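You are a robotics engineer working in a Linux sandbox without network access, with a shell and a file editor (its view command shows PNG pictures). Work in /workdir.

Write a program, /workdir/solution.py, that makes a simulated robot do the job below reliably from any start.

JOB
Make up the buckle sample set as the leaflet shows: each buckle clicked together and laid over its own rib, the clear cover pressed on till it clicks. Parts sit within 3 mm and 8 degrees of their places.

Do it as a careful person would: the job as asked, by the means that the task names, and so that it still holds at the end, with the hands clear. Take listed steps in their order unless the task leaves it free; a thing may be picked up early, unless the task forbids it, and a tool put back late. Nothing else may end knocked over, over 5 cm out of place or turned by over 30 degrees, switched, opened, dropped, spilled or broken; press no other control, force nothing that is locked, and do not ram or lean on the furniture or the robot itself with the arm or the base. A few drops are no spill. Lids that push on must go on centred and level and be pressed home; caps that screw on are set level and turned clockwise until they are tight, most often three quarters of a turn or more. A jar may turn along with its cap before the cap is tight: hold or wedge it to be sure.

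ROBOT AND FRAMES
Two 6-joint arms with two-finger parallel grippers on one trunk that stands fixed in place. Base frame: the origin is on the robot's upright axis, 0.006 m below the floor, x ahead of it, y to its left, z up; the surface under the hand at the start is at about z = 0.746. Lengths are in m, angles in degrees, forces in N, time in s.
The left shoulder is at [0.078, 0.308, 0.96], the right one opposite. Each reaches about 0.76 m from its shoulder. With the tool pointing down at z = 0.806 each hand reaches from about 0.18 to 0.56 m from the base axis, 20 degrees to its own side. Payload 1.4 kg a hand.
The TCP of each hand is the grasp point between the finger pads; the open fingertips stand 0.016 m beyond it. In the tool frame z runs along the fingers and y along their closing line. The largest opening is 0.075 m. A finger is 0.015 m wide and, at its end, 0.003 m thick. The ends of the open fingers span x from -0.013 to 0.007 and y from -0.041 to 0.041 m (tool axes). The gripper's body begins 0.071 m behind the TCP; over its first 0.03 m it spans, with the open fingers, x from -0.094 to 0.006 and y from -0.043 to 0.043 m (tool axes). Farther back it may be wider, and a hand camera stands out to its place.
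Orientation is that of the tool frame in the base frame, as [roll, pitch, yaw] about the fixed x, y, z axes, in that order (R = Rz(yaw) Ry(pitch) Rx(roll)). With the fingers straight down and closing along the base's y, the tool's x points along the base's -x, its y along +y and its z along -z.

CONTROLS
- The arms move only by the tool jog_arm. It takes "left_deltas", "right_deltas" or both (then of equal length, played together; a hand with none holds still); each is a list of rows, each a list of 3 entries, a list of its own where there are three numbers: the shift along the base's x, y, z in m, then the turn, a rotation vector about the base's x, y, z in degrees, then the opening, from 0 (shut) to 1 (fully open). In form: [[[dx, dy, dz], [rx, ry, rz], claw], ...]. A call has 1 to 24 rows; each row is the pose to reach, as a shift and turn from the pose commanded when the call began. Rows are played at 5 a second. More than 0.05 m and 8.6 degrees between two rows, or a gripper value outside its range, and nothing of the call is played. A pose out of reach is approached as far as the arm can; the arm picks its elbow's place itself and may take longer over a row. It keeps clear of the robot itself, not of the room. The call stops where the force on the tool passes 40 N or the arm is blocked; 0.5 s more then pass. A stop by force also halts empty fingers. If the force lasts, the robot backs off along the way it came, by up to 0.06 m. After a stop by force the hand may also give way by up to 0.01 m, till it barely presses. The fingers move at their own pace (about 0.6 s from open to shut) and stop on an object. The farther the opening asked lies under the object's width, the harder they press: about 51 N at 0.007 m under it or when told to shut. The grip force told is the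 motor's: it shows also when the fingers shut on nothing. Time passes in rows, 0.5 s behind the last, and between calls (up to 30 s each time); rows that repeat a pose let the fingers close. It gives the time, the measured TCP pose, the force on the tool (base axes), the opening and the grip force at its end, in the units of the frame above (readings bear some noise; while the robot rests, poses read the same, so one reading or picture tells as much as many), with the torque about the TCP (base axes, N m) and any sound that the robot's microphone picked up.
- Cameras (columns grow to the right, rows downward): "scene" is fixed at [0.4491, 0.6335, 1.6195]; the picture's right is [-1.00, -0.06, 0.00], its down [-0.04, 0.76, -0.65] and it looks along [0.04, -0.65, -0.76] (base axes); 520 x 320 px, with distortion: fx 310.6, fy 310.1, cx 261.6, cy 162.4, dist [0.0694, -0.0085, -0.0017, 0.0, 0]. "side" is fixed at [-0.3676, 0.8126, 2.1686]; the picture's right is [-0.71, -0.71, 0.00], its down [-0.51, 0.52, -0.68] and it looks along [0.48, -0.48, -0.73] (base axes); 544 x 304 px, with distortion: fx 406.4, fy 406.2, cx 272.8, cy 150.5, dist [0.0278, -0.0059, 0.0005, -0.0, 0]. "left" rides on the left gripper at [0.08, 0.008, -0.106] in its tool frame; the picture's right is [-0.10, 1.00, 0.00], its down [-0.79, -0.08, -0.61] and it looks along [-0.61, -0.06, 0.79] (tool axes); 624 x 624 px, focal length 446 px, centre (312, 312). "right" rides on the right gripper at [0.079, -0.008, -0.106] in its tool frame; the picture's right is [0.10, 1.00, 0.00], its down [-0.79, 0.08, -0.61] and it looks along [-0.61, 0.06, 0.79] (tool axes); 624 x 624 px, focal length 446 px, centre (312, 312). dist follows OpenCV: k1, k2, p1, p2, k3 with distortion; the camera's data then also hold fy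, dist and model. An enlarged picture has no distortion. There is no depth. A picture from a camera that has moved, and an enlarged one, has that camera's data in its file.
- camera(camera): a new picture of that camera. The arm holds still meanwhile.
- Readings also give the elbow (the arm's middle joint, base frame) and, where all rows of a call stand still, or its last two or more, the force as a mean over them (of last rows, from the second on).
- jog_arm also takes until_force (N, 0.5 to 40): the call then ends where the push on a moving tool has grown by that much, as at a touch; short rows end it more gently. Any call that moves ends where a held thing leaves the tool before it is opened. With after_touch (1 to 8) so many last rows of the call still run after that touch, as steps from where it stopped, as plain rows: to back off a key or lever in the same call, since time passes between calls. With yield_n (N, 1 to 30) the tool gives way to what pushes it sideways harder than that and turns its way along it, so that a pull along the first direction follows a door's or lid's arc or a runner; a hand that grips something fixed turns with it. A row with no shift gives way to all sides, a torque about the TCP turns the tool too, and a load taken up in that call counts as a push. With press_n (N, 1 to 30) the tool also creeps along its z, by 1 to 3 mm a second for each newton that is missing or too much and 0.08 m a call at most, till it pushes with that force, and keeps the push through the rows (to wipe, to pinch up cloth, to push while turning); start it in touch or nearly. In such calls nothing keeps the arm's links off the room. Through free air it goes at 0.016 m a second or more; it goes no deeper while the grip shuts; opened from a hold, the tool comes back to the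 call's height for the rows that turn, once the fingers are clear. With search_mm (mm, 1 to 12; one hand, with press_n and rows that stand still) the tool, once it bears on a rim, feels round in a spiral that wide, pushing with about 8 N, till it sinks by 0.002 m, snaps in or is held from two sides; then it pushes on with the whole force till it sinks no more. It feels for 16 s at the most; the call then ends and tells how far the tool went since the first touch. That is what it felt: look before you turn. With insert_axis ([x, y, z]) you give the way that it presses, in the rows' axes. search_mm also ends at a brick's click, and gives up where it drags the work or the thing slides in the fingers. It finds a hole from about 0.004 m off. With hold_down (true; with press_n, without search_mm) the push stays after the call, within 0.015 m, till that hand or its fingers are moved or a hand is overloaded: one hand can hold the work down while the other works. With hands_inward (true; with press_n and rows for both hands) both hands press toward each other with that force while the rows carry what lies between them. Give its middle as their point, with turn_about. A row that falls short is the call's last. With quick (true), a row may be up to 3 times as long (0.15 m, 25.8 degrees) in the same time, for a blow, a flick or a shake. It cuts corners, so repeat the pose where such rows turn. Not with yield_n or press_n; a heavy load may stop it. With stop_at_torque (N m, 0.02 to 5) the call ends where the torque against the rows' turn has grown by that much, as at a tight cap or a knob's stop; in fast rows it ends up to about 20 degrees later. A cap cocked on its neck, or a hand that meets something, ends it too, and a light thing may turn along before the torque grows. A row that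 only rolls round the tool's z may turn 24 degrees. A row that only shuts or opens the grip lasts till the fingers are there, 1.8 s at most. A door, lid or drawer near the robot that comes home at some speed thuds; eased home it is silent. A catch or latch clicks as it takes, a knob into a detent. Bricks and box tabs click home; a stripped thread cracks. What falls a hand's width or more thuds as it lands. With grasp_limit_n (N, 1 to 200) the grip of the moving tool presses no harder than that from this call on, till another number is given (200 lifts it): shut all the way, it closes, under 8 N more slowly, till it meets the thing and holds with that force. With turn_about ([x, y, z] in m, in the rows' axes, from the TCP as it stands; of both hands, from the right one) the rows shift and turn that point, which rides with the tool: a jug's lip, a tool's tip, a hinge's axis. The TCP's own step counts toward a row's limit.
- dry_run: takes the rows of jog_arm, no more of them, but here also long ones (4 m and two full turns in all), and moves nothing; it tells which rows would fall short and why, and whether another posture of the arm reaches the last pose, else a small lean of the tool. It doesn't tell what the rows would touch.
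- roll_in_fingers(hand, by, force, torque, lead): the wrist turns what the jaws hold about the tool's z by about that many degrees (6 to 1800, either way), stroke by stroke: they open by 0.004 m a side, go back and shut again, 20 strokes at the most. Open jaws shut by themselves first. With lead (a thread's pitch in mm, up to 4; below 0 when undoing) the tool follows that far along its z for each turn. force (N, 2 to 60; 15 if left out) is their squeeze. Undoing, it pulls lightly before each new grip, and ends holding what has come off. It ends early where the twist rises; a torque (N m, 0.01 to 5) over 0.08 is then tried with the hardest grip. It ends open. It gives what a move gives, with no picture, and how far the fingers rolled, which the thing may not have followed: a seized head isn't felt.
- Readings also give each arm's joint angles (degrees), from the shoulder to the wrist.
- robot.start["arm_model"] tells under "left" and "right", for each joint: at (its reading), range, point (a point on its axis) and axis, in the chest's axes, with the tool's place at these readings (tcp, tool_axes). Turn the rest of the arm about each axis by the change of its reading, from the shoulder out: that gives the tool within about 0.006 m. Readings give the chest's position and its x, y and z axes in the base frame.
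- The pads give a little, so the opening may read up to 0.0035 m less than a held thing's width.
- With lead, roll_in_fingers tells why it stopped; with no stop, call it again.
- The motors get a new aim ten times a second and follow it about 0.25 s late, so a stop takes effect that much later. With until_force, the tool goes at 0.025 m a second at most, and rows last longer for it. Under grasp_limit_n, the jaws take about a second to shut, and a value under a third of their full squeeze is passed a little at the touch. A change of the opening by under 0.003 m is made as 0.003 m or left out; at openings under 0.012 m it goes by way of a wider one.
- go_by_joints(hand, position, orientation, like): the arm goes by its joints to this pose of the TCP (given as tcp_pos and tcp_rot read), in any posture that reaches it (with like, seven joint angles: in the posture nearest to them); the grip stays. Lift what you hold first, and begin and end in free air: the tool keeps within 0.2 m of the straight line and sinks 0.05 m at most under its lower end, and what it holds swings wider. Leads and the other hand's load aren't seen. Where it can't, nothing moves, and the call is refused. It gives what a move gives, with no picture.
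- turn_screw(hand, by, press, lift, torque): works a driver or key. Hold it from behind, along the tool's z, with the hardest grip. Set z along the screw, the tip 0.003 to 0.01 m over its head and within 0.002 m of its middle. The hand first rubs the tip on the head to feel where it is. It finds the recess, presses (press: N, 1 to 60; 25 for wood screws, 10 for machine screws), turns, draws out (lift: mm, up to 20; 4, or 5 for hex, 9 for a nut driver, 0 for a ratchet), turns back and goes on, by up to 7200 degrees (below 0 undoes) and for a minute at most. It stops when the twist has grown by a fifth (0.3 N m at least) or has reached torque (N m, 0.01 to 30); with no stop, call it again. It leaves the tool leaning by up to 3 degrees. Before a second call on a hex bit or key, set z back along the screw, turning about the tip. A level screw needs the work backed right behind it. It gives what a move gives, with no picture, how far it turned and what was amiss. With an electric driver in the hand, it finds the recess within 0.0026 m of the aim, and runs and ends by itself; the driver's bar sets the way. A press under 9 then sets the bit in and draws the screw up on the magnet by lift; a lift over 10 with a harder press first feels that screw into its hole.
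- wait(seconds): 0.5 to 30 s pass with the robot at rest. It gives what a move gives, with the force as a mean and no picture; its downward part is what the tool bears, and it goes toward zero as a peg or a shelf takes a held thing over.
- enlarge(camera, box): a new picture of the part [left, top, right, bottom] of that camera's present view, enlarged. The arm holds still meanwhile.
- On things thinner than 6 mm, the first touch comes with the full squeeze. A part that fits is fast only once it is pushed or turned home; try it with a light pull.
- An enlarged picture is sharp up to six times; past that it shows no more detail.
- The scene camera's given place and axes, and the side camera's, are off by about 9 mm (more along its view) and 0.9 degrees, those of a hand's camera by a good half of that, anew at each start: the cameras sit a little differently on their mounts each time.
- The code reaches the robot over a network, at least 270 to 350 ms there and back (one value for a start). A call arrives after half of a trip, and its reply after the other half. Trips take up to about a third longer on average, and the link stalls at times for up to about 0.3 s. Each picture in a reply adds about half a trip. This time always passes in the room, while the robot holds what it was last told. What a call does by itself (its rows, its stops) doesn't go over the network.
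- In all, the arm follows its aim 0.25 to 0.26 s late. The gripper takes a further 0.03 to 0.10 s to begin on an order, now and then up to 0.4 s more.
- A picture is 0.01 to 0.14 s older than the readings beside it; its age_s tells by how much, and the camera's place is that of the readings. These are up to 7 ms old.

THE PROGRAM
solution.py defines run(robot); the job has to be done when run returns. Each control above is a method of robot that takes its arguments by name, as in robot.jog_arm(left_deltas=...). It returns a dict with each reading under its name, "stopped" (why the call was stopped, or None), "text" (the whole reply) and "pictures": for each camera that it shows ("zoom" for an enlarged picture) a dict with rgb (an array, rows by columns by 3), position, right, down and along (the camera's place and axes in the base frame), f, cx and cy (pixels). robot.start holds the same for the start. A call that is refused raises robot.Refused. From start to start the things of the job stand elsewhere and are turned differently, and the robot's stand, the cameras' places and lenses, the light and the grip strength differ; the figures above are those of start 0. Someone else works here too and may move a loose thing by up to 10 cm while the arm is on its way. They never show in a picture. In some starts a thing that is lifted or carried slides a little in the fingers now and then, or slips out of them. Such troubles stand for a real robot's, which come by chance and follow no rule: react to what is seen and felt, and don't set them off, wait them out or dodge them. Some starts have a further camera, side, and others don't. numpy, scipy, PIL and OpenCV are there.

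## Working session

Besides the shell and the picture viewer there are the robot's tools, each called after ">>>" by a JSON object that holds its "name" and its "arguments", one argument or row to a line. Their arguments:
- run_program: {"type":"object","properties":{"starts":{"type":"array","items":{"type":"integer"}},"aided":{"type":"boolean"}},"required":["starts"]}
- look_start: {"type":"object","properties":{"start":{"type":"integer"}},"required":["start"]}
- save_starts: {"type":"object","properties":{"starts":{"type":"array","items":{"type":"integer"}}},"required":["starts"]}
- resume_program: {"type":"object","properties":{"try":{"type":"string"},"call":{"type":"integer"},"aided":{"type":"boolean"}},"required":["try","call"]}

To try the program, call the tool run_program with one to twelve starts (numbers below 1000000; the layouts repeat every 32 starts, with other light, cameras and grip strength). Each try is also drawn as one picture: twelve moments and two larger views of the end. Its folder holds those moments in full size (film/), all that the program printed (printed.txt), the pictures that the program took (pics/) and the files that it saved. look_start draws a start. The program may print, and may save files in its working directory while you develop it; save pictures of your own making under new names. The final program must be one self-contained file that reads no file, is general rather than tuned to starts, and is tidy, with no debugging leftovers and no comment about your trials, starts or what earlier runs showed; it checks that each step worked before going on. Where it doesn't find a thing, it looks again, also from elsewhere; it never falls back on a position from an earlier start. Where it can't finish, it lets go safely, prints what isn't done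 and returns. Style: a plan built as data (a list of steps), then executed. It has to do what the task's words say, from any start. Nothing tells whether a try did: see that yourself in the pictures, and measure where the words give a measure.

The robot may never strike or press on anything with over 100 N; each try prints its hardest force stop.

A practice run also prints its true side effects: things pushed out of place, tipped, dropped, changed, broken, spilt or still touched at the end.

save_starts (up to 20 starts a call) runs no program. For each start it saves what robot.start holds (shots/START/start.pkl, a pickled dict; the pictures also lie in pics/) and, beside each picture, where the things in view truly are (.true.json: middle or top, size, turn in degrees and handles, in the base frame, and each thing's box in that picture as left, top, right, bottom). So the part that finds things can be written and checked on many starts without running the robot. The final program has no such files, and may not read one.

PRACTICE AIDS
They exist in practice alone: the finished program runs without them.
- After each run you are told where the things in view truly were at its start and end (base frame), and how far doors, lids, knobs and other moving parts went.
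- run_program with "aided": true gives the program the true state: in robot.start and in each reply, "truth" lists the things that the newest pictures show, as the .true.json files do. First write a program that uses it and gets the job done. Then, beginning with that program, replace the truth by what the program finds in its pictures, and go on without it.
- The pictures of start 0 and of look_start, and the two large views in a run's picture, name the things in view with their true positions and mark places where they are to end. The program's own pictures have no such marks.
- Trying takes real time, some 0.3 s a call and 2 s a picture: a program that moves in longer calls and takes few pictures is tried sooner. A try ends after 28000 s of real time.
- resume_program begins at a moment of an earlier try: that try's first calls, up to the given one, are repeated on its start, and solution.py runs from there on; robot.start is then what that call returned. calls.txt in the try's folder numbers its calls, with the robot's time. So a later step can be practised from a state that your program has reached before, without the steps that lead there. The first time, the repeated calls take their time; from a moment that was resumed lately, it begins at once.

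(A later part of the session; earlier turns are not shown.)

```bash
cd /workdir && ls && wc -l src/*.py && cat mk.sh && cat exp/trace.py
```

```text
basefits.pkl
bench7.pkl
c2.py
c3.py
c4.py
c6.py
c7.py
crop.py
dev.py
ed.py
exp
kin.py
lay_map.py
lib1.py
miss.py
mk.sh
mont.py
mv.py
old
pics
plan.py
rc.py
rl.py
rs.sh
runs
rv.py
shots
solution.py
src
st.sh
start0
t1.py
t10.py
t11.py
t12.py
t13.py
t14.py
t15.py
t16.py
t17.py
t18.py
t19.py
t2.py
t20.py
t21.py
t22.py
t23.py
t24.py
t25.py
t3.py
t4.py
t5.py
t6.py
t7.py
t8.py
t9.py
tp.py
  151 src/a_geom.py
  257 src/b_fit.py
  193 src/c_shapes.py
   83 src/cc_find.py
  240 src/d_arm.py
  109 src/e_bench.py
  229 src/f_eyes.py
  114 src/g_hands.py
  264 src/h_job.py
 1640 total
#!/bin/bash
# mk.sh [exp files]: solution.py = src/*.py + experiment
cd /workdir; python3 - "$@" <<'P'
import sys,glob
open('solution.py','w').write('\n\n'.join(open(f).read().strip('\n')+'\n' for f in sorted(glob.glob('src/*.py'))+sys.argv[1:]))
compile(open('solution.py').read(),'solution.py','exec')
P
# ---- development only: tracing, overlays, saved states
import pickle,time,io,traceback,sys
np.set_printoptions(precision=2,suppress=True,linewidth=200)
DBG=dict(n=0,calls=0,t=0,job=None,fits=[],view=None,truth={})
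STOP_AFTER=globals().get('STOP_AFTER'); VERBOSE=globals().get('VERBOSE',0)
import builtins
def log(*a):
    with open('log.txt','a') as f: builtins.print(f"[{DBG['calls']:3d} {DBG['t']:4.0f}]",*a,file=f)
def print(*a): log('!!',*a); builtins.print(f"[{DBG['calls']}]",*[str(x)[:150] for x in a])
class Proxy:
    def __init__(s,r): s.r=r; s.start=r.start; s.Refused=r.Refused
    def __getattr__(s,k):
        def f(**kw):
            DBG['calls']+=1; r=getattr(s.r,k)(**kw); DBG['t']=r.get('time_s',DBG['t'])
            x=[l for l in r['text'].split('\n') if l and not l.startswith(('time_s','left_','right_','chest','stops so far','left joints allow','right joints allow'))] if k not in('camera','enlarge') else 0
            if x: log('   <',k,x)
            for t in r.get('truth') or []: DBG['truth'][t['name']]=t
            return r
        return f
def flush():
    v=DBG['view']
    if v is None: return
    img=(255*(np.clip(v.rgb[...,::-1],0,255)/255)**.75).astype(np.uint8).copy(); y=12
    for name,S,X,scr,sc in DBG['fits']:
        P,_,_,_,o,_=S.seen_from(v,X,scr)
        for p,oo in zip(v.project(apply(X,P)),o): cv2.circle(img,tuple(int(a) for a in p*16),12,(255,0,255) if oo else (255,255,0),-1,cv2.LINE_AA,4)
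        y+=14; cv2.putText(img,f'{name} {sc:.2f}',(3,y),0,.45,(255,0,0),1)
    cv2.imwrite(f"v{DBG['n']:03d}.jpg",img)
    pickle.dump(dict(jpg=cv2.imencode('.png',v.rgb.astype(np.uint8))[1],f=v.f,centre=v.centre,camera=v.camera,screens=v.screens,fits=[(f[0],f[2],f[3],f[4]) for f in DBG['fits']],state=DBG['vstate']),open(f"v{DBG['n']:03d}.pkl",'wb'))
    DBG['view']=None; DBG['fits']=[]
_take=take_view
def take_view(*a,**k):
    flush(); DBG['n']+=1; DBG['view']=_take(*a,**k); b=DBG['job'].bench
    DBG['vstate']=dict(z=b.z,things={t.name:(t.pose,getattr(t.carrier,'name',getattr(t.carrier,'hand',None)),t.found) for t in b.things if t.place is not None},arms={a.hand:(a.pose,a.width) for a in b.arms})
    return DBG['view']
_fit=Fit.__init__
def fit_init(s,view,shape,guess,spread,reaches,screens=(),prior=None):
    _fit(s,view,shape,guess,spread,reaches,screens,prior)
    if view is DBG['view']:
        name=next((t.name for t in DBG['job'].bench.things if t.shape is shape),'?'); old=[f for f in DBG['fits'] if f[0]==name]
        if not old or old[0][4]<s.score: DBG['fits']=[f for f in DBG['fits'] if f[0]!=name]+[(name,shape,s.pose,screens,s.score)]; DBG['cnt',name]=s.count
Fit.__init__=fit_init
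def scores(): return f"v{DBG['n']:03d} "+' '.join(f"{f[0]}:{f[4]:.2f}/{DBG['cnt',f[0]]}" for f in DBG['fits'])
def where(t):
    b=DBG['job'].bench
    if t.place is None: return None
    if t.seat is not None and b.base.distance(t.spot)<30: return 'seat'+str(offset(b.seat(t),t.pose))
    return str(np.r_[t.spot[:2],t.spot[2]-b.z,yaw_of(t.pose),slope_of(t.pose)].round(1))
def after(cls,name,fn):
    old=getattr(cls,name)
    def f(s,*a,**k):
        r='!'
        try: r=old(s,*a,**k); return r
        finally: fn(s,r,*a)
    setattr(cls,name,f)
after(Eyes,'locate',lambda s,r,arm,*t:log('  locate',arm.hand[0],scores(),where(t[-1])))
after(Eyes,'spot',lambda s,r,look,view,things:log('  spot',f"v{DBG['n']:03d}",'missing',[t.name for t in things if not t.found]))
after(Eyes,'search',lambda s,r,view,t,spot,*a:sys._getframe(2).f_code.co_name in('spot','<dictcomp>') and log('    search',f"v{DBG['n']:03d}",t.name,spot.round(),round(r.score,2),r.count))
after(Eyes,'fit_base',lambda s,r,v:log('  fit_base',scores(),untwist(r.pose).round()))
after(Eyes,'map_table',lambda s,r:log('  cameras',[offset(camera_pose(s.robot.start['pictures'][n]),c)[3:] for n,c in s.cameras.items()]))
after(Eyes,'survey',lambda s,r,things:[log('   ',t.name,where(t)) for t in things])
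after(Job,'watch',lambda s,r,arm:log('  watch',scores(),where(s.bench.load(arm)),'B',where(s.bench.base)))
after(Hands,'choose',lambda s,r,t,*a:log('  choose',t.name,r[0] and r!='!' and (r[0].arm.hand,'yaw',r[0].grip.yaw,'x',round(r[0].grip.x),'tilt',r[0].tilt,r[0].opening,None if r[1] is None else np.r_[r[1][:2,3],yaw_of(r[1])].round())))
after(Hands,'take',lambda s,r,t,g:log('  take width',round(g.arm.width,1),g.grip.width))
after(Arm,'land',lambda s,r,T,*a:log('  land',(s.pose-T)[:3,3],offset(T,s.pose)[3:],'F',s.force))
after(Arm,'grip',lambda s,r,o:o==0 and log('   grip',round(s.width,1)))
if VERBOSE: after(Arm,'play',lambda s,r,p,*a:log('    P',s.hand[0],len(p),s.pose[:3,3].round(1),s.reading.round(0),'read-aim',s.reading-s.aim,s.force,s.reply[s.hand+'_wrist_torque']))
_tap=Arm.tap
def tap(s,step):
    q=s.joints; th=s.threshold[(step>0).astype(int),np.arange(6)]; L=sys._getframe(1).f_locals; lead=s.aim-s.reading; _tap(s,step)
    pickle.dump(dict(call=DBG['calls'],hand=s.hand,q=q,step=step,th=th,went=s.joints-q,lead=lead,F=s.force,**{k:L.get(k) for k in('miss','within','moves','too_high')}),open('taps.pkl','ab'))
Arm.tap=tap
_follow=Arm.follow
def follow(s,path):
    q0=s.joints; _follow(s,path); pickle.dump((s.hand,sys._getframe(1).f_code.co_name,q0,np.array(path),s.joints,s.reading-s.aim,s.force,s.reply[s.hand+'_wrist_torque']),open('moves.pkl','ab'))
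Arm.follow=follow
_solve=solve_biases
def solve_biases(*a):
    r=_solve(*a); log('  biases',r[0],untwist(r[1]),'misfit',round(r[2],1),[round(a.mount_score,2) for a in DBG['job'].bench.arms]); return r
def objects(job): return [job,job.bench,job.eyes,job.hands,*job.bench.arms,*job.bench.things,job.bench.site,*BUCKLES]
SKIP=('hands','robot','shape','grips','reply','seat','host','low','high','middle','radius','underside','period')
def save(job):
    O=objects(job)
    class P(pickle.Pickler):
        def persistent_id(s,o): return next((i for i,x in enumerate(O) if x is o),None)
    lens={n:{k:(np.zeros(v.shape[:2]+(0,)) if k=='rgb' else v) for k,v in p.items()} for n,p in job.eyes.robot.start['pictures'].items()}
    with open(f"state_{DBG['calls']}.pkl",'wb') as f: P(f).dump(([{k:v for k,v in vars(o).items() if k not in SKIP} for o in O[:-3]],DBG['calls'],DBG['n'],lens))
def load(job):
    O=objects(job)
    class U(pickle.Unpickler):
        def persistent_load(s,i): return O[i]
    V,DBG['calls'],DBG['n'],lens=U(io.BytesIO(STATE)).load()
    for o,v in zip(O,V): vars(o).update(v)
    job.eyes.robot.start['pictures']={n:{**p,'rgb':np.zeros(p['rgb'].shape[:2]+(3,),np.uint8)} for n,p in lens.items()}
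_plan=make_plan
def make_plan(job):
    DBG['job']=job
    if 'STATE' in globals(): load(job)
    def traced(step):
        def f():
            log('STEP',step.title,'cpu',round(time.process_time())); save(job); step.action()
            if STOP_AFTER and STOP_AFTER in step.title: raise KeyboardInterrupt
        return step._replace(action=f)
    if 'experiment' in globals(): experiment(job); raise KeyboardInterrupt
    return [traced(s) for s in _plan(job)]
_run=run
def run(robot):
    p=Proxy(robot); t0=time.time()
    if 'STATE' in globals():
        class U(pickle.Unpickler):
            def persistent_load(s,i): return i
        lens=U(io.BytesIO(STATE)).load()[3]; p.start=dict(robot.start if 'left_width' in robot.start else robot.wait(seconds=.5))
        p.start['pictures']={n:{**q,'rgb':np.zeros(q['rgb'].shape[:2]+(3,),np.uint8)} for n,q in lens.items()}
    try: _run(p)
    except KeyboardInterrupt: pass
    except Exception: traceback.print_exc(file=sys.stdout)
    flush(); save(DBG['job']); log('END real',round(time.time()-t0),'cpu',round(time.process_time()))
```

```bash
cd /workdir && cat src/a_geom.py src/b_fit.py src/c_shapes.py
```

```text
"""Makes up the buckle sample set: housings over their ribs, tongues clicked in, cover pressed on.

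Lengths are in mm and angles in degrees. Poses are 4 x 4 matrices. Every thing has its origin on
its underside, with z up and, once assembled, y pointing from the base's labels to its ribs.
"""
import copy
import itertools
import re
from collections import Counter, namedtuple
from functools import partial

import cv2
import numpy as np
from scipy.optimize import least_squares
from scipy.spatial import ConvexHull
from scipy.spatial.transform import Rotation

inv, norm = np.linalg.inv, np.linalg.norm


# ---------------------------------------------------------------- poses

def shift(x=0.0, y=0.0, z=0.0):
    T = np.eye(4)
    T[:3, 3] = x, y, z
    return T


def turn(axis, angle):
    c, s = np.cos(np.radians(angle)), np.sin(np.radians(angle))
    i, j = (axis + 1) % 3, (axis + 2) % 3
    T = np.eye(4)
    T[i, i], T[i, j], T[j, i], T[j, j] = c, -s, s, c
    return T


def rx(angle):
    return turn(0, angle)


def ry(angle):
    return turn(1, angle)


def rz(angle):
    return turn(2, angle)


def pose(rotation, position):
    T = shift(*position)
    T[:3, :3] = rotation
    return T


def apply(T, points):
    return np.asarray(points, float) @ T[:3, :3].T + T[:3, 3]


def twist(x):
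    return pose(Rotation.from_rotvec(x[3:], degrees=True).as_matrix(), x[:3])


def untwist(T):
    return np.r_[T[:3, 3], Rotation.from_matrix(T[:3, :3]).as_rotvec(degrees=True)]


def offset(A, B):
    """Shift and turn of pose B from pose A, in A's axes."""
    return untwist(inv(A) @ B)


def yaw_of(T):
    return np.degrees(np.arctan2(T[1, 0], T[0, 0]))


def level(T):
    return shift(*T[:3, 3]) @ rz(yaw_of(T))


def slope_of(T):
    return np.degrees(np.arccos(min(T[2, 2], 1)))


def eased(count):
    """Shares of a way that begin and end slowly."""
    s = np.linspace(0, 1, int(np.ceil(1.5 * max(count, 1))) + 1)[1:]
    return s * s * (3 - 2 * s)


def wrap(angle, period=360):
    return (angle + period / 2) % period - period / 2


def unit(v):
    return v / np.maximum(norm(v, axis=-1, keepdims=True), 1e-9)


# ---------------------------------------------------------------- kinematics

SIDE = {"left": 1, "right": -1}
UPPER_ARM, FOREARM, WRIST = 264.0, np.hypot(245, 60), 74.0
STRAIGHT = np.degrees(np.arctan2(60, 245))          # elbow angle of the stretched arm
WRIST_TO_TCP = np.array([44.0, 0.0, 166.3])
JOINT_MIN = np.array([-120, -60, STRAIGHT + 17, -88, -88, -118])
JOINT_MAX = np.array([120, 118, 160, 88, 88, 118])
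DOWN = ry(180)                                      # fingers down, camera toward the robot
TIP = 16.0                                          # fingertips beyond the TCP


def shoulder(hand):
    return np.array([60.0, 300.0 * SIDE[hand], 960.0])


def chain(hand, q):
    """Frames at the shoulder, elbow, forearm's end, wrist and TCP."""
    A = shift(*shoulder(hand)) @ rz(q[0]) @ shift(20) @ ry(q[1])
    B = A @ shift(z=UPPER_ARM) @ ry(q[2] - STRAIGHT)
    C = B @ shift(z=FOREARM) @ ry(q[3] + STRAIGHT - 90)
    D = C @ shift(WRIST) @ rz(q[4]) @ rx(q[5]) @ ry(90)
    return A, B, C, D, D @ shift(*WRIST_TO_TCP)


def forward(hand, q):
    return chain(hand, q)[-1]


def jacobian(hand, q, point=np.eye(4)):
    """Shift and turn, per degree of each joint, of a pose that rides with the tool."""
    here = forward(hand, q) @ point
    return np.array([offset(here, forward(hand, q + d) @ point) for d in 0.1 * np.eye(6)]).T / 0.1


def inverse(hand, T):
    """Joint angles for a TCP pose; beyond the arm's length, those that come nearest."""
    w = apply(T, -WRIST_TO_TCP) - shoulder(hand)
    azimuth = np.arctan2(w[1], w[0])
    M = rz(-np.degrees(azimuth)) @ T @ ry(-90)
    pitch = np.arctan2(-M[2, 0], M[0, 0])
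    r, z = np.hypot(w[0], w[1]) - 20 - WRIST * np.cos(pitch), w[2] + WRIST * np.sin(pitch)
    cosine = (r * r + z * z - UPPER_ARM ** 2 - FOREARM ** 2) / (2 * UPPER_ARM * FOREARM)
    bend = max(np.arccos(np.clip(cosine, -1, 1)), np.radians(JOINT_MIN[2] - STRAIGHT))
    lean = np.arctan2(r, z) - np.arctan2(FOREARM * np.sin(bend), UPPER_ARM + FOREARM * cosine)
    q = np.degrees([azimuth, lean, bend, pitch - lean - bend,
                    np.arcsin(np.clip(M[1, 0], -1, 1)), np.arctan2(-M[1, 2], M[1, 1])])
    return q + [0, 0, STRAIGHT, 90 - STRAIGHT, 0, 0]


def leeway(hand, T):
    """Least distance of any joint from its limit at this pose; not above zero out of reach."""
    q = inverse(hand, T)
    return min((q - JOINT_MIN).min(), (JOINT_MAX - q).min())
# ---------------------------------------------------------------- pictures and edge fitting

GRAZING = 0.22                                      # a face seen flatter than this mirrors the room


class View:
    """A picture without distortion and the pose of its camera."""

    def __init__(self, picture, camera=None, screens=()):
        self.rgb = picture["rgb"].astype(np.float32)
        self.f = picture["f"]
        self.centre = np.array([picture["cx"], picture["cy"]]) - 0.5
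        self.camera = camera_pose(picture) if camera is None else camera
        self.eye = self.camera[:3, 3]
        self.size = np.array(self.rgb.shape[1::-1])
        self.screens = list(screens)                # (solids, pose) of what hides the room
        if picture.get("dist") is not None:
            K = np.array([[self.f, 0, self.centre[0]], [0, self.f, self.centre[1]], [0, 0, 1]])
            lens = K.copy()
            lens[1, 1] = picture.get("fy", self.f)
            self.rgb = cv2.undistort(self.rgb, lens, np.array(picture["dist"], float), None, K)

    def bare(self):
        """The same view with nothing marked as hidden."""
        view = copy.copy(self)
        view.screens = []
        return view

    def project(self, points):
        c = (np.asarray(points) - self.eye) @ self.camera[:3, :3]
        return self.centre + self.f * c[..., :2] / np.maximum(c[..., 2:], 1)

    def on_plane(self, pixels, z):
        flat = (np.asarray(pixels, float) - self.centre) / self.f
        rays = np.concatenate([flat, np.ones_like(flat[..., :1])], -1) @ self.camera[:3, :3].T
        return self.eye + rays * (z - self.eye[2]) / np.minimum(rays[..., 2:], -1e-3)

    def box(self, point, radius):
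        """The part of the picture that shows `radius` mm round a point."""
        half = self.size / 2 * min(2 * radius * self.f / norm(point - self.eye) / self.size.min(), 1)
        middle = np.clip(self.project(point), half, self.size - half)
        return [int(round(v)) for v in np.r_[middle - half, middle + half]]

    def shows(self, points, screens=(), border=4):
        pixels = self.project(points)
        seen = ((pixels > border) & (pixels < self.size - 1 - border)).all(1)
        for solids, X in self.screens + list(screens):
            back = inv(X)
            seen &= ~crossed(solids, apply(back, self.eye), apply(back, points), -1.2, 10)
        return seen


def camera_pose(picture):
    axes = np.column_stack([picture["right"], picture["down"], picture["along"]])
    return pose(Rotation.from_matrix(axes).as_matrix(), 1000 * np.array(picture["position"]))


def take_view(robot, name, camera, point=None, radius=None, screens=()):
    """A new view; with a point, enlarged so that it shows `radius` mm round it."""
    if point is None:
        picture = robot.camera(camera=name)["pictures"][name]
    else:
        box = View(robot.start["pictures"][name], camera).box(point, radius)
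        picture = robot.enlarge(camera=name, box=box)["pictures"]["zoom"]
    return View(picture, camera, screens)


def sample(image, pixels):
    pixels = pixels.astype(np.float32)
    return cv2.remap(image, pixels[..., 0], pixels[..., 1], cv2.INTER_LINEAR,
                     borderMode=cv2.BORDER_REPLICATE)


def hull(points):
    return np.unique(ConvexHull(points).equations.round(4), axis=0)


def prism(polygon, z0, z1):
    return hull([(x, y, z) for x, y in polygon for z in (z0, z1)])


def rect(x0, x1, y0, y1):
    return [(x0, y0), (x1, y0), (x1, y1), (x0, y1)]


def mirrored(points):
    return [(-x, y) for x, y in points[::-1]]


def crossed(solids, eye, points, shrink, reach):
    """Whether each ray from the eye, `reach` times as far as its point, meets a convex solid."""
    hit = np.zeros(len(points), bool)
    for planes in solids:
        slope = (points - eye) @ planes[:, :3].T
        slope[np.abs(slope) < 1e-9] = 1e-9
        t = -(planes[:, :3] @ eye + planes[:, 3] + shrink) / slope
        enters = np.maximum(np.where(slope < 0, t, 0).max(1), 0)
        hit |= enters < np.minimum(np.where(slope > 0, t, reach).min(1), reach)
    return hit


class Shape:
    """Points along a thing's edges, with the convex solids that hide some of them from view.

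    Each edge has a `tone`, a mix of red, green and blue that rises outward where the edge is part
    of the outline. With `inner` 1 an edge also counts where it hides more of the thing itself,
    with 2 also where it is only a crease; there the picture darkens outward. `hue` is the way
    that the colour, apart from its brightness, changes outward across the outline; it is heeded
    only where the picture is darker than `palest`.
    """

    def __init__(self, spacing, hue=(0, 0, 0), palest=300):
        self.spacing, self.hue, self.palest = spacing, np.array(hue, float), palest
        self.solids, self.rows = [], np.zeros((0, 17))

    def edge(self, a, b, face, side, tone, fillet=0.0, inner=0):
        a, b = np.array(a, float), np.array(b, float)
        count = max(1, int(round(norm(b - a) / self.spacing)))
        points = a + np.outer((np.arange(count) + 0.5) / count, b - a)
        rest = np.r_[unit(b - a), face, side, tone, fillet, inner]
        self.rows = np.vstack([self.rows, np.hstack([points, np.tile(rest, (count, 1))])])

    def rim(self, polygon, z, up, tone, fillet=0.0, inner=0, closed=True):
        """Level edges round an anticlockwise polygon (clockwise for a hole)."""
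        for a, b in zip(polygon, polygon[1:] + polygon[:1] * closed):
            side = unit(np.array([b[1] - a[1], a[0] - b[0], 0.0]))
            self.edge((*a, z), (*b, z), (0, 0, up), side, tone, fillet, inner)

    def posts(self, corners, z0, z1, tone, fillet):
        middle = np.mean(corners, axis=0)
        for corner in corners:
            sx, sy = np.sign(corner - middle)
            self.edge((*corner, z0 + 1), (*corner, z1 - 1), (sx, 0, 0), (0, sy, 0), tone, fillet)

    def box(self, corners, z0, z1, tone, fillet):
        self.rim(corners, z1, 1, tone, fillet)
        self.rim(corners, z0, -1, tone, fillet)
        self.posts(corners, z0, z1, tone, fillet)

    def rise(self, inner, outer, around, tone, outline=True):
        """How much a step between colours looks like an edge; shadows change no hue, so count less."""
        change, grey = outer - inner, unit(around + 1)
        tint = change - grey * (change * grey).sum(-1, keepdims=True)
        heed = outline * np.clip((self.palest - (inner + outer)[..., 1] / 2) / 40, 0, 1)
        return (change * tone).sum(-1) + heed * np.maximum(tint @ self.hue, 0)

    def seen_from(self, view, X, screens):
        """Visible edge points, their directions, outward normals, tones and outline flags."""
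        points, along, face, side, tone = (self.rows[:, i:i + 3] for i in range(0, 15, 3))
        fillet, inner = self.rows[:, 15], self.rows[:, 16]
        eye = apply(inv(X), view.eye)
        rays = unit(points - eye)
        across = np.cross(along, rays)
        out = unit(across)
        facing = -np.array([(rays * face).sum(1), (rays * side).sum(1)])
        crease = facing[0] * facing[1] > 0
        mirrors = (facing.max(0) > 0.025) & (facing.max(0) < GRAZING)
        outward = side + face * np.where(crease, -1, 1)[:, None]
        out *= np.where((out * outward).sum(1) < 0, -1, 1)[:, None]
        keep = (~crease | (inner > 1)) & (norm(across, axis=1) > 0.3) & ~mirrors
        keep &= view.shows(apply(X, points), screens)
        keep[keep] = ~crossed(self.solids, eye, points[keep], 0.1, 1)
        backed = np.zeros((3, len(points)), bool)   # whether more of the thing lies just outside
        for row, beyond in zip(backed, (0.15, 0.9, 1.5)):
            row[keep] = crossed(self.solids, eye, (points + beyond * out)[keep], 0, 10)
        outline = keep & ~crease & ~backed[0] & ~backed[1]
        keep &= outline | (inner > 0) & backed[2]
        tone = np.where(outline[:, None], tone, -0.5)
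        rounding = np.where(crease, 0, fillet * (1 - (out * outward).sum(1)))
        points = points + out * rounding[:, None] - (0.3 * fillet * crease)[:, None] * (face + side)
        return points[keep], along[keep], out[keep], tone[keep], outline[keep], keep


def joined(members):
    """The outlines of several shapes, each at its pose, as one shape."""
    whole = Shape(1)
    for shape, X in members:
        rows = shape.rows[shape.rows[:, 16] == 0][::2]
        rows[:, :12] = (rows[:, :12].reshape(-1, 3) @ X[:3, :3].T).reshape(-1, 12)
        rows[:, :3] += X[:3, 3]
        whole.rows = np.vstack([whole.rows, rows])
        whole.solids += [planes @ inv(X) for planes in shape.solids]
    return whole


def find_edges(view, shape, X, reach, screens=()):
    """Looks across each visible edge point, `reach` mm either way, for the step in the picture.

    Gives the points, their normals, the steps' offsets and contrasts, pixels per mm and the
    outline flags.
    """
    points, along, out, tone, outline, _ = shape.seen_from(view, X, screens)
    if len(points) < 8:
        return None
    pixels = view.project(apply(X, points))
    tangent = unit(view.project(apply(X, points + 0.1 * along)) - pixels)
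    normal = (view.project(apply(X, points + 0.1 * out)) - pixels) / 0.1
    normal -= tangent * (normal * tangent).sum(1, keepdims=True)
    scale = np.maximum(norm(normal, axis=1), 1e-3)
    half = int(np.clip(reach * np.median(scale), 3, 70))
    steps = np.arange(-half - 3, half + 4)
    lines = pixels[:, None] + steps[None, :, None] * unit(normal)[:, None]
    colours = sum(sample(view.rgb, lines + k * tangent[:, None]) for k in (-2, -1, 0, 1, 2)) / 5
    colours = cv2.GaussianBlur(colours, (9, 1), 0.7 + half / 40, borderType=cv2.BORDER_REPLICATE)
    mean = cv2.blur(colours, (13, 1), borderType=cv2.BORDER_REPLICATE)
    slope = shape.rise(colours[:, 1:-3], colours[:, 3:-1], mean[:, 2:-2], tone[:, None], outline[:, None])
    light = mean[:, 3:-3].max(2) + 25
    before, here, after = slope[:, :-2], slope[:, 1:-1], slope[:, 2:]
    contrast = np.where((here >= before) & (here > after), np.maximum(here, 0) / light, 0)
    lit = (colours * tone[:, None]).sum(2)          # an outline is the first step out of the thing
    risen = outline[:, None] * (lit - np.minimum.accumulate(lit, axis=1))[:, :-6] / light
    likely = np.exp(-(steps[3:-3] / half) ** 2) / (1 + (risen / 0.25) ** 4)
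    best = np.arange(len(points)), (contrast * likely).argmax(1)
    fine = 0.5 * (after - before)[best] / np.maximum((2 * here - before - after)[best], 1e-6)
    found = (best[1] - half + np.clip(fine, -0.5, 0.5)) / scale
    return points, out, found, contrast[best], scale, outline


class Fit:
    """The pose of a shape that best explains a view, starting from a guess.

    `spread` is how far the pose may be expected to lie from `prior`, along and about its own axes.
    `score` is the share of the visible edges that were found where the pose puts them; `merit`
    also weighs their number and contrast, to choose between fits.
    """

    def __init__(self, view, shape, guess, spread, reaches, screens=(), prior=None):
        self.pose, self.score, self.merit, self.count = guess, 0.0, 0.0, 0
        prior = guess if prior is None else prior
        stiffness = np.diag(1 / np.square(np.array(spread, float)))
        for reach in reaches:
            edges = find_edges(view, shape, self.pose, reach, screens)
            if edges is None:
                return
            points, out, found, contrast, scale, outline = edges
            trust = np.minimum(contrast / max(np.median(contrast), 0.03), 1) ** 2
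            trust *= np.where(outline, 1, 0.5)
            A = np.hstack([out, np.radians(np.cross(points, out))])
            pull = stiffness @ offset(self.pose, prior)
            step = np.zeros(6)
            for softness in (1.0, 0.5, 0.3, 0.2, 0.2):
                miss = (found - A @ step) / np.maximum(softness * reach, 0.6 / scale)
                weight = trust * scale ** 2 / (1 + miss ** 2) ** 2 / (2 + 3 * reach ** 2)
                information = A.T @ (A * weight[:, None]) + stiffness
                step = np.linalg.solve(information, A.T @ (weight * found) + pull)
            self.pose = self.pose @ twist(step)
        edges = find_edges(view, shape, self.pose, 2.0, screens)
        if edges is not None:
            _, _, found, contrast, scale, outline = edges
            hits = np.abs(found) < np.maximum(0.5, 0.9 / scale)
            contrast = contrast / np.where(outline & shape.hue.any(), 4, 1)
            hits &= contrast > 0.025
            self.score, self.count = hits.mean(), len(hits)
            nearness = 1 / (1 + (found / np.maximum(0.7, 1.2 / scale)) ** 4)
            self.merit = np.sum(np.sqrt(contrast) * nearness * (1 + outline)) / (self.count + 60)


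# ---------------------------------------------------------------- the things

class Buckle:
    """Sizes of one buckle; housing and tongue share their origin, the middle of the mouth."""

    FRAME = 25.7                                    # length of the tongue's frame

    def __init__(self, colour, strap, height, length, rib_x, tone, *hue):
        self.colour, self.strap, self.height, self.length = colour, strap, height, length
        self.tone, self.hue, self.width, self.prongs = tone, hue, strap + 9, length - 15.4
        self.seat = shift(rib_x, -4.08, DECK)       # its place on the base
        self.slot_y, self.rib_height = length - 8, height - 2


FLANGE, DECK = 3.73, 11.6                           # heights of the base's two steps
ROOF, KNOB = 32.4, 46.6                             # heights of the cover and of its knob
BUCKLES = [Buckle("red", 25, 12, 40, -69.1, (-0.3, 1, 0), (-3, 3, 0)),
           Buckle("green", 32, 13, 44, -8.6, (1, -0.3, 0), (3.5, -4, 0.5)),
           Buckle("black", 40, 15, 49, 60.45, (0.5, 0.5, -0.1), (1.5, 1.5, -2), 115)]


def housing_shape(b):
    shape, e, L, H = Shape(1.2, *b.hue), b.width / 2, b.length, b.height + 0.2
    near, far, waist, slant = (L - 16.4) / 3, L - 14.9, e - 6, L / 12
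    side = [(e, 0), (e, near), (waist + 0.7, near + slant - 0.5), (waist, near + slant + 1.5),
            (waist, far - slant - 2.7), (waist + 0.9, far - slant - 0.5), (e, far), (e, L)]
    shape.rim(side + mirrored(side), H, 1, b.tone, 1.0)
    shape.rim(side + mirrored(side), 0, -1, b.tone, 1.0)
    shape.posts(rect(-e, e, 0, L), 0, H, b.tone, 1.0)
    shape.rim(rect(3.9 - e, e - 3.9, L - 11.25, L - 4.75)[::-1], H, 1, b.tone, 0.3, inner=1)
    halves = (side[:3], [(waist, near), (waist, far)], side[5:7] + [(e, L - 11.25)],
              [(e, L - 4.75), (e, L)])
    shape.solids = [prism(half + mirrored(half), 0, H) for half in halves]
    shape.solids += [prism(rect(s * (e - 3.9), s * e, far, L), 0, H) for s in (1, -1)]
    return shape


def tongue_shape(b):
    shape, e, L, H, low = Shape(1.2, *b.hue), b.width / 2, b.prongs, b.height - 0.1, 2.65
    frame, barb = rect(-e, e, -b.FRAME, 0), 0.38 * L
    shape.box(frame, 0, H, b.tone, 0.7)
    shape.rim(rect(4 - e, e - 4, 4.9 - b.FRAME, -6.7)[::-1], H, 1, b.tone, 0.5, inner=1)
    prong = [(e - 3.35, 0), (e - 3.35, barb), (e - 0.95, barb), (e - 1.35, 0.615 * L),
             (e - 5.15, L - 0.7), (e - 7.45, L - 1), (e - 6.2, barb), (e - 6.2, 0)]
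    guide = [(2.4, 0), (2.4, L - 4.05), (1, L)]
    guide += mirrored(guide)
    for line in (prong, mirrored(prong), guide):
        shape.rim(line, H - low, 1, b.tone, 0.2, closed=False)
        shape.rim(line, low, -1, b.tone, 0.2, closed=False)
    stem = rect(e - 6.2, e - 3.35, -1, barb + 1)
    pieces = guide, prong[2:7], mirrored(prong[2:7]), stem, mirrored(stem)
    shape.solids = [prism(frame, 0, H)] + [prism(piece, low, H - low) for piece in pieces]
    return shape


def base_shape():
    shape, tone = Shape(2.5, (1, 1, -2)), (0.15, 0.15, -1)
    flange, deck = rect(-102, 102, -53.95, 53.95), rect(-95.8, 95.8, -47.7, 47.7)
    shape.rim(flange, FLANGE, 1, tone)
    shape.rim(flange, FLANGE - 1.9, -1, tone)
    shape.rim(deck, DECK, 1, tone, inner=2)
    shape.solids = [prism(flange, FLANGE - 1.9, FLANGE), prism(deck, FLANGE - 1, DECK)]
    shape.spacing = 1.5
    for b in BUCKLES:
        x, y, _ = apply(b.seat, [0, b.slot_y, 0])
        rib = rect(x - b.strap / 2 + 0.35, x + b.strap / 2 - 0.35, y - 2.37, y + 2.37)
        shape.rim(rib, DECK + b.rib_height, 1, tone, 0.1, inner=2)
        shape.solids.append(prism(rib, DECK - 1, DECK + b.rib_height))
    return shape


def cover_shape():
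    shape, tone = Shape(4.0), (0.6, 0.6, -0.8)
    walls, knob = rect(-99.5, 99.5, -51.25, 51.25), rect(-23.8, 23.8, -6.75, 6.75)
    shape.rim(walls, ROOF, 1, tone, 4.3)
    shape.rim(walls, 0, -1, tone, 0.3)
    shape.posts(walls, 0, ROOF, tone, 4.0)
    shape.spacing = 1.0
    shape.box(knob, ROOF - 1.35, KNOB, (0.7, 0.5, -0.4), 1.35)
    shape.solids = [prism(knob, ROOF - 1.35, KNOB)]
    return shape


def finger_shape(opening):
    """The outlines of both fingers, in the tool's frame."""
    shape, tone = Shape(1.0), (0.5, 0.5, -0.2)
    for s in (1, -1):
        def at(x, y, z):
            return x, s * (opening / 2 + y), z
        inner = [at(5.26, 0.25, TIP), at(-7.15, 0, 14.54), at(-33.2, 1, -16), at(-53.7, 2.6, -38)]
        outer = [inner[0], at(5.26, 3.1, TIP), at(5.83, 7.63, -11.75), at(6.18, 23.3, -50)]
        for i in range(3):
            shape.spacing = 2.0 if i else 1.0
            shape.edge(*inner[i:i + 2], (0, -s, 0), (-0.8, 0, 0.6) if i else (0, 0, 1), tone)
            shape.edge(*outer[i:i + 2], (1, 0, 0), (0, s, 0.2) if i else (0, 0, 1), tone)
    return shape


def hand_solids(opening):
    solids = [prism(rect(-94, 6, -75, 75), -100, -64)]
    sections = (TIP, 5.3, -7, 0, 3), (-12, 6, -30, 0.5, 7.6), (-70, 6, -84, 2, 32)
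    for s in (1, -1):
        rings = [[(x, s * (opening / 2 + y), z) for x in (front, back) for y in (inner, outer)]
                 for z, front, back, inner, outer in sections]
        solids += [hull(rings[0] + rings[1]), hull(rings[1] + rings[2])]
    return solids


def hand_points(opening):
    """Points on the fingers, the gripper's body and the camera, in the tool's frame."""
    finger = [(x, y, TIP) for x in (5.3, -7) for y in (0, 3)]
    finger += [(-20, 0, 0), (-20, 6, 0), (6, 8, -12), (-35, 9, -16), (-55, 18, -38), (6, 18, -38)]
    fingers = [(x, s * (opening / 2 + y), z) for x, y, z in finger for s in (1, -1)]
    body = list(itertools.product((-94, 6), (-50, 50), (-70, -100)))
    return np.vstack([fingers, body, (80, 0, -106) + 20 * np.vstack([np.eye(3), -np.eye(3)])])


def hold(x, y, z, yaw, tilt):
    """The tool's pose with its pads at x, y, its tips at height z and its camera behind `yaw`."""
    T = rz(yaw) @ ry(-tilt) @ DOWN @ shift(1, 0, 5 - TIP)
    return shift(x, y, z - apply(T, [(5.3, 0, TIP), (-7, 0, TIP - 1.5)])[:, 2].min()) @ T


Grip = namedtuple("Grip", "x y z yaw width fine")   # `fine`: fit for setting the thing in its seat


class Thing:
    """A part of the set: its shape, the box round it, the ways to grip it and where it lies."""

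    def __init__(self, name, colour, shape, low, high, grips, host=None, seat=None, period=360):
        self.name, self.colour, self.shape, self.grips = name, colour, shape, grips
        self.host, self.seat, self.period = host, seat, period      # `seat`: its pose on the host
        self.low, self.high = np.array([*low, 0.0]), np.array(high, float)
        self.middle = (self.low + self.high) * (0.5, 0.5, 0)
        self.radius = norm(self.middle - self.low)
        xs, ys = (np.linspace(a, b, int((b - a) / 30) + 2) for a, b in zip(low, high))
        self.underside = np.array([(x, y, 0) for x in xs for y in ys])
        self.place, self.carrier = None, None       # its pose in the room, or on the carrier
        self.found, self.hands = False, list(SIDE)  # `hands`: those that may set it in its seat

    @property
    def pose(self):
        return self.carrier.pose @ self.place if self.carrier else self.place

    @property
    def spot(self):
        return apply(self.pose, self.middle)

    def put(self, X, carrier=None):
        self.place, self.carrier = inv(carrier.pose) @ X if carrier else X, carrier
        self.found = True

    def at(self, spot, yaw):
        return shift(*spot) @ rz(yaw) @ shift(*-self.middle)

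    def rides(self, other):
        return self is other or isinstance(self.carrier, Thing) and self.carrier.rides(other)

    def distance(self, points):
        """How far these points lie beside it, seen from above."""
        local = apply(inv(level(self.pose)), points)
        return np.maximum(self.low - local, local - self.high)[..., :2].max(-1)


def make_base():
    ribs = [(apply(b.seat, [0, b.slot_y, 3]), b.strap - 0.7) for b in BUCKLES]
    grips = [Grip(*rib, yaw, length if yaw % 180 else 4.7, True)
             for rib, length in ribs for yaw in (0, 90, 180, 270)]
    return Thing("base", "white", base_shape(), (-102, -54), (102, 54, 25), grips)


def make_housing(b, base):
    grips = [Grip(0, b.slot_y - 1, 3.5, yaw, b.width, yaw == 90) for yaw in (90, 270)]
    grips += [Grip(0, b.length / 2, 3, yaw, b.length, False) for yaw in (0, 180)]
    return Thing(b.colour + " housing", b.colour, housing_shape(b), (-b.width / 2, 0),
                 (b.width / 2, b.length, b.height), grips, base, b.seat)


def make_tongue(b, housing):
    grips = [Grip(0, -14, 3.5, yaw, b.width, yaw == 90) for yaw in (90, 270)]
    tongue = Thing(b.colour + " tongue", b.colour, tongue_shape(b), (-b.width / 2, -b.FRAME),
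                   (b.width / 2, b.prongs, b.height), grips, housing, shift(y=-b.prongs - 3.5) @ rx(-0.5))
    tongue.hands = ["right"]
    return tongue


def make_cover(base):
    grips = [Grip(0, 0, ROOF + 3, yaw, 47.6, True) for yaw in (90, 270)]
    grips += [Grip(0, 0, ROOF + 3, yaw, 13.5, False) for yaw in (0, 180)]
    cover = Thing("cover", "blue", cover_shape(), (-99.5, -51.25), (99.5, 51.25, KNOB), grips,
                  base, shift(z=FLANGE + 2.5) @ ry(-1.2), period=180)
    cover.hands = ["right"]
    return cover
```

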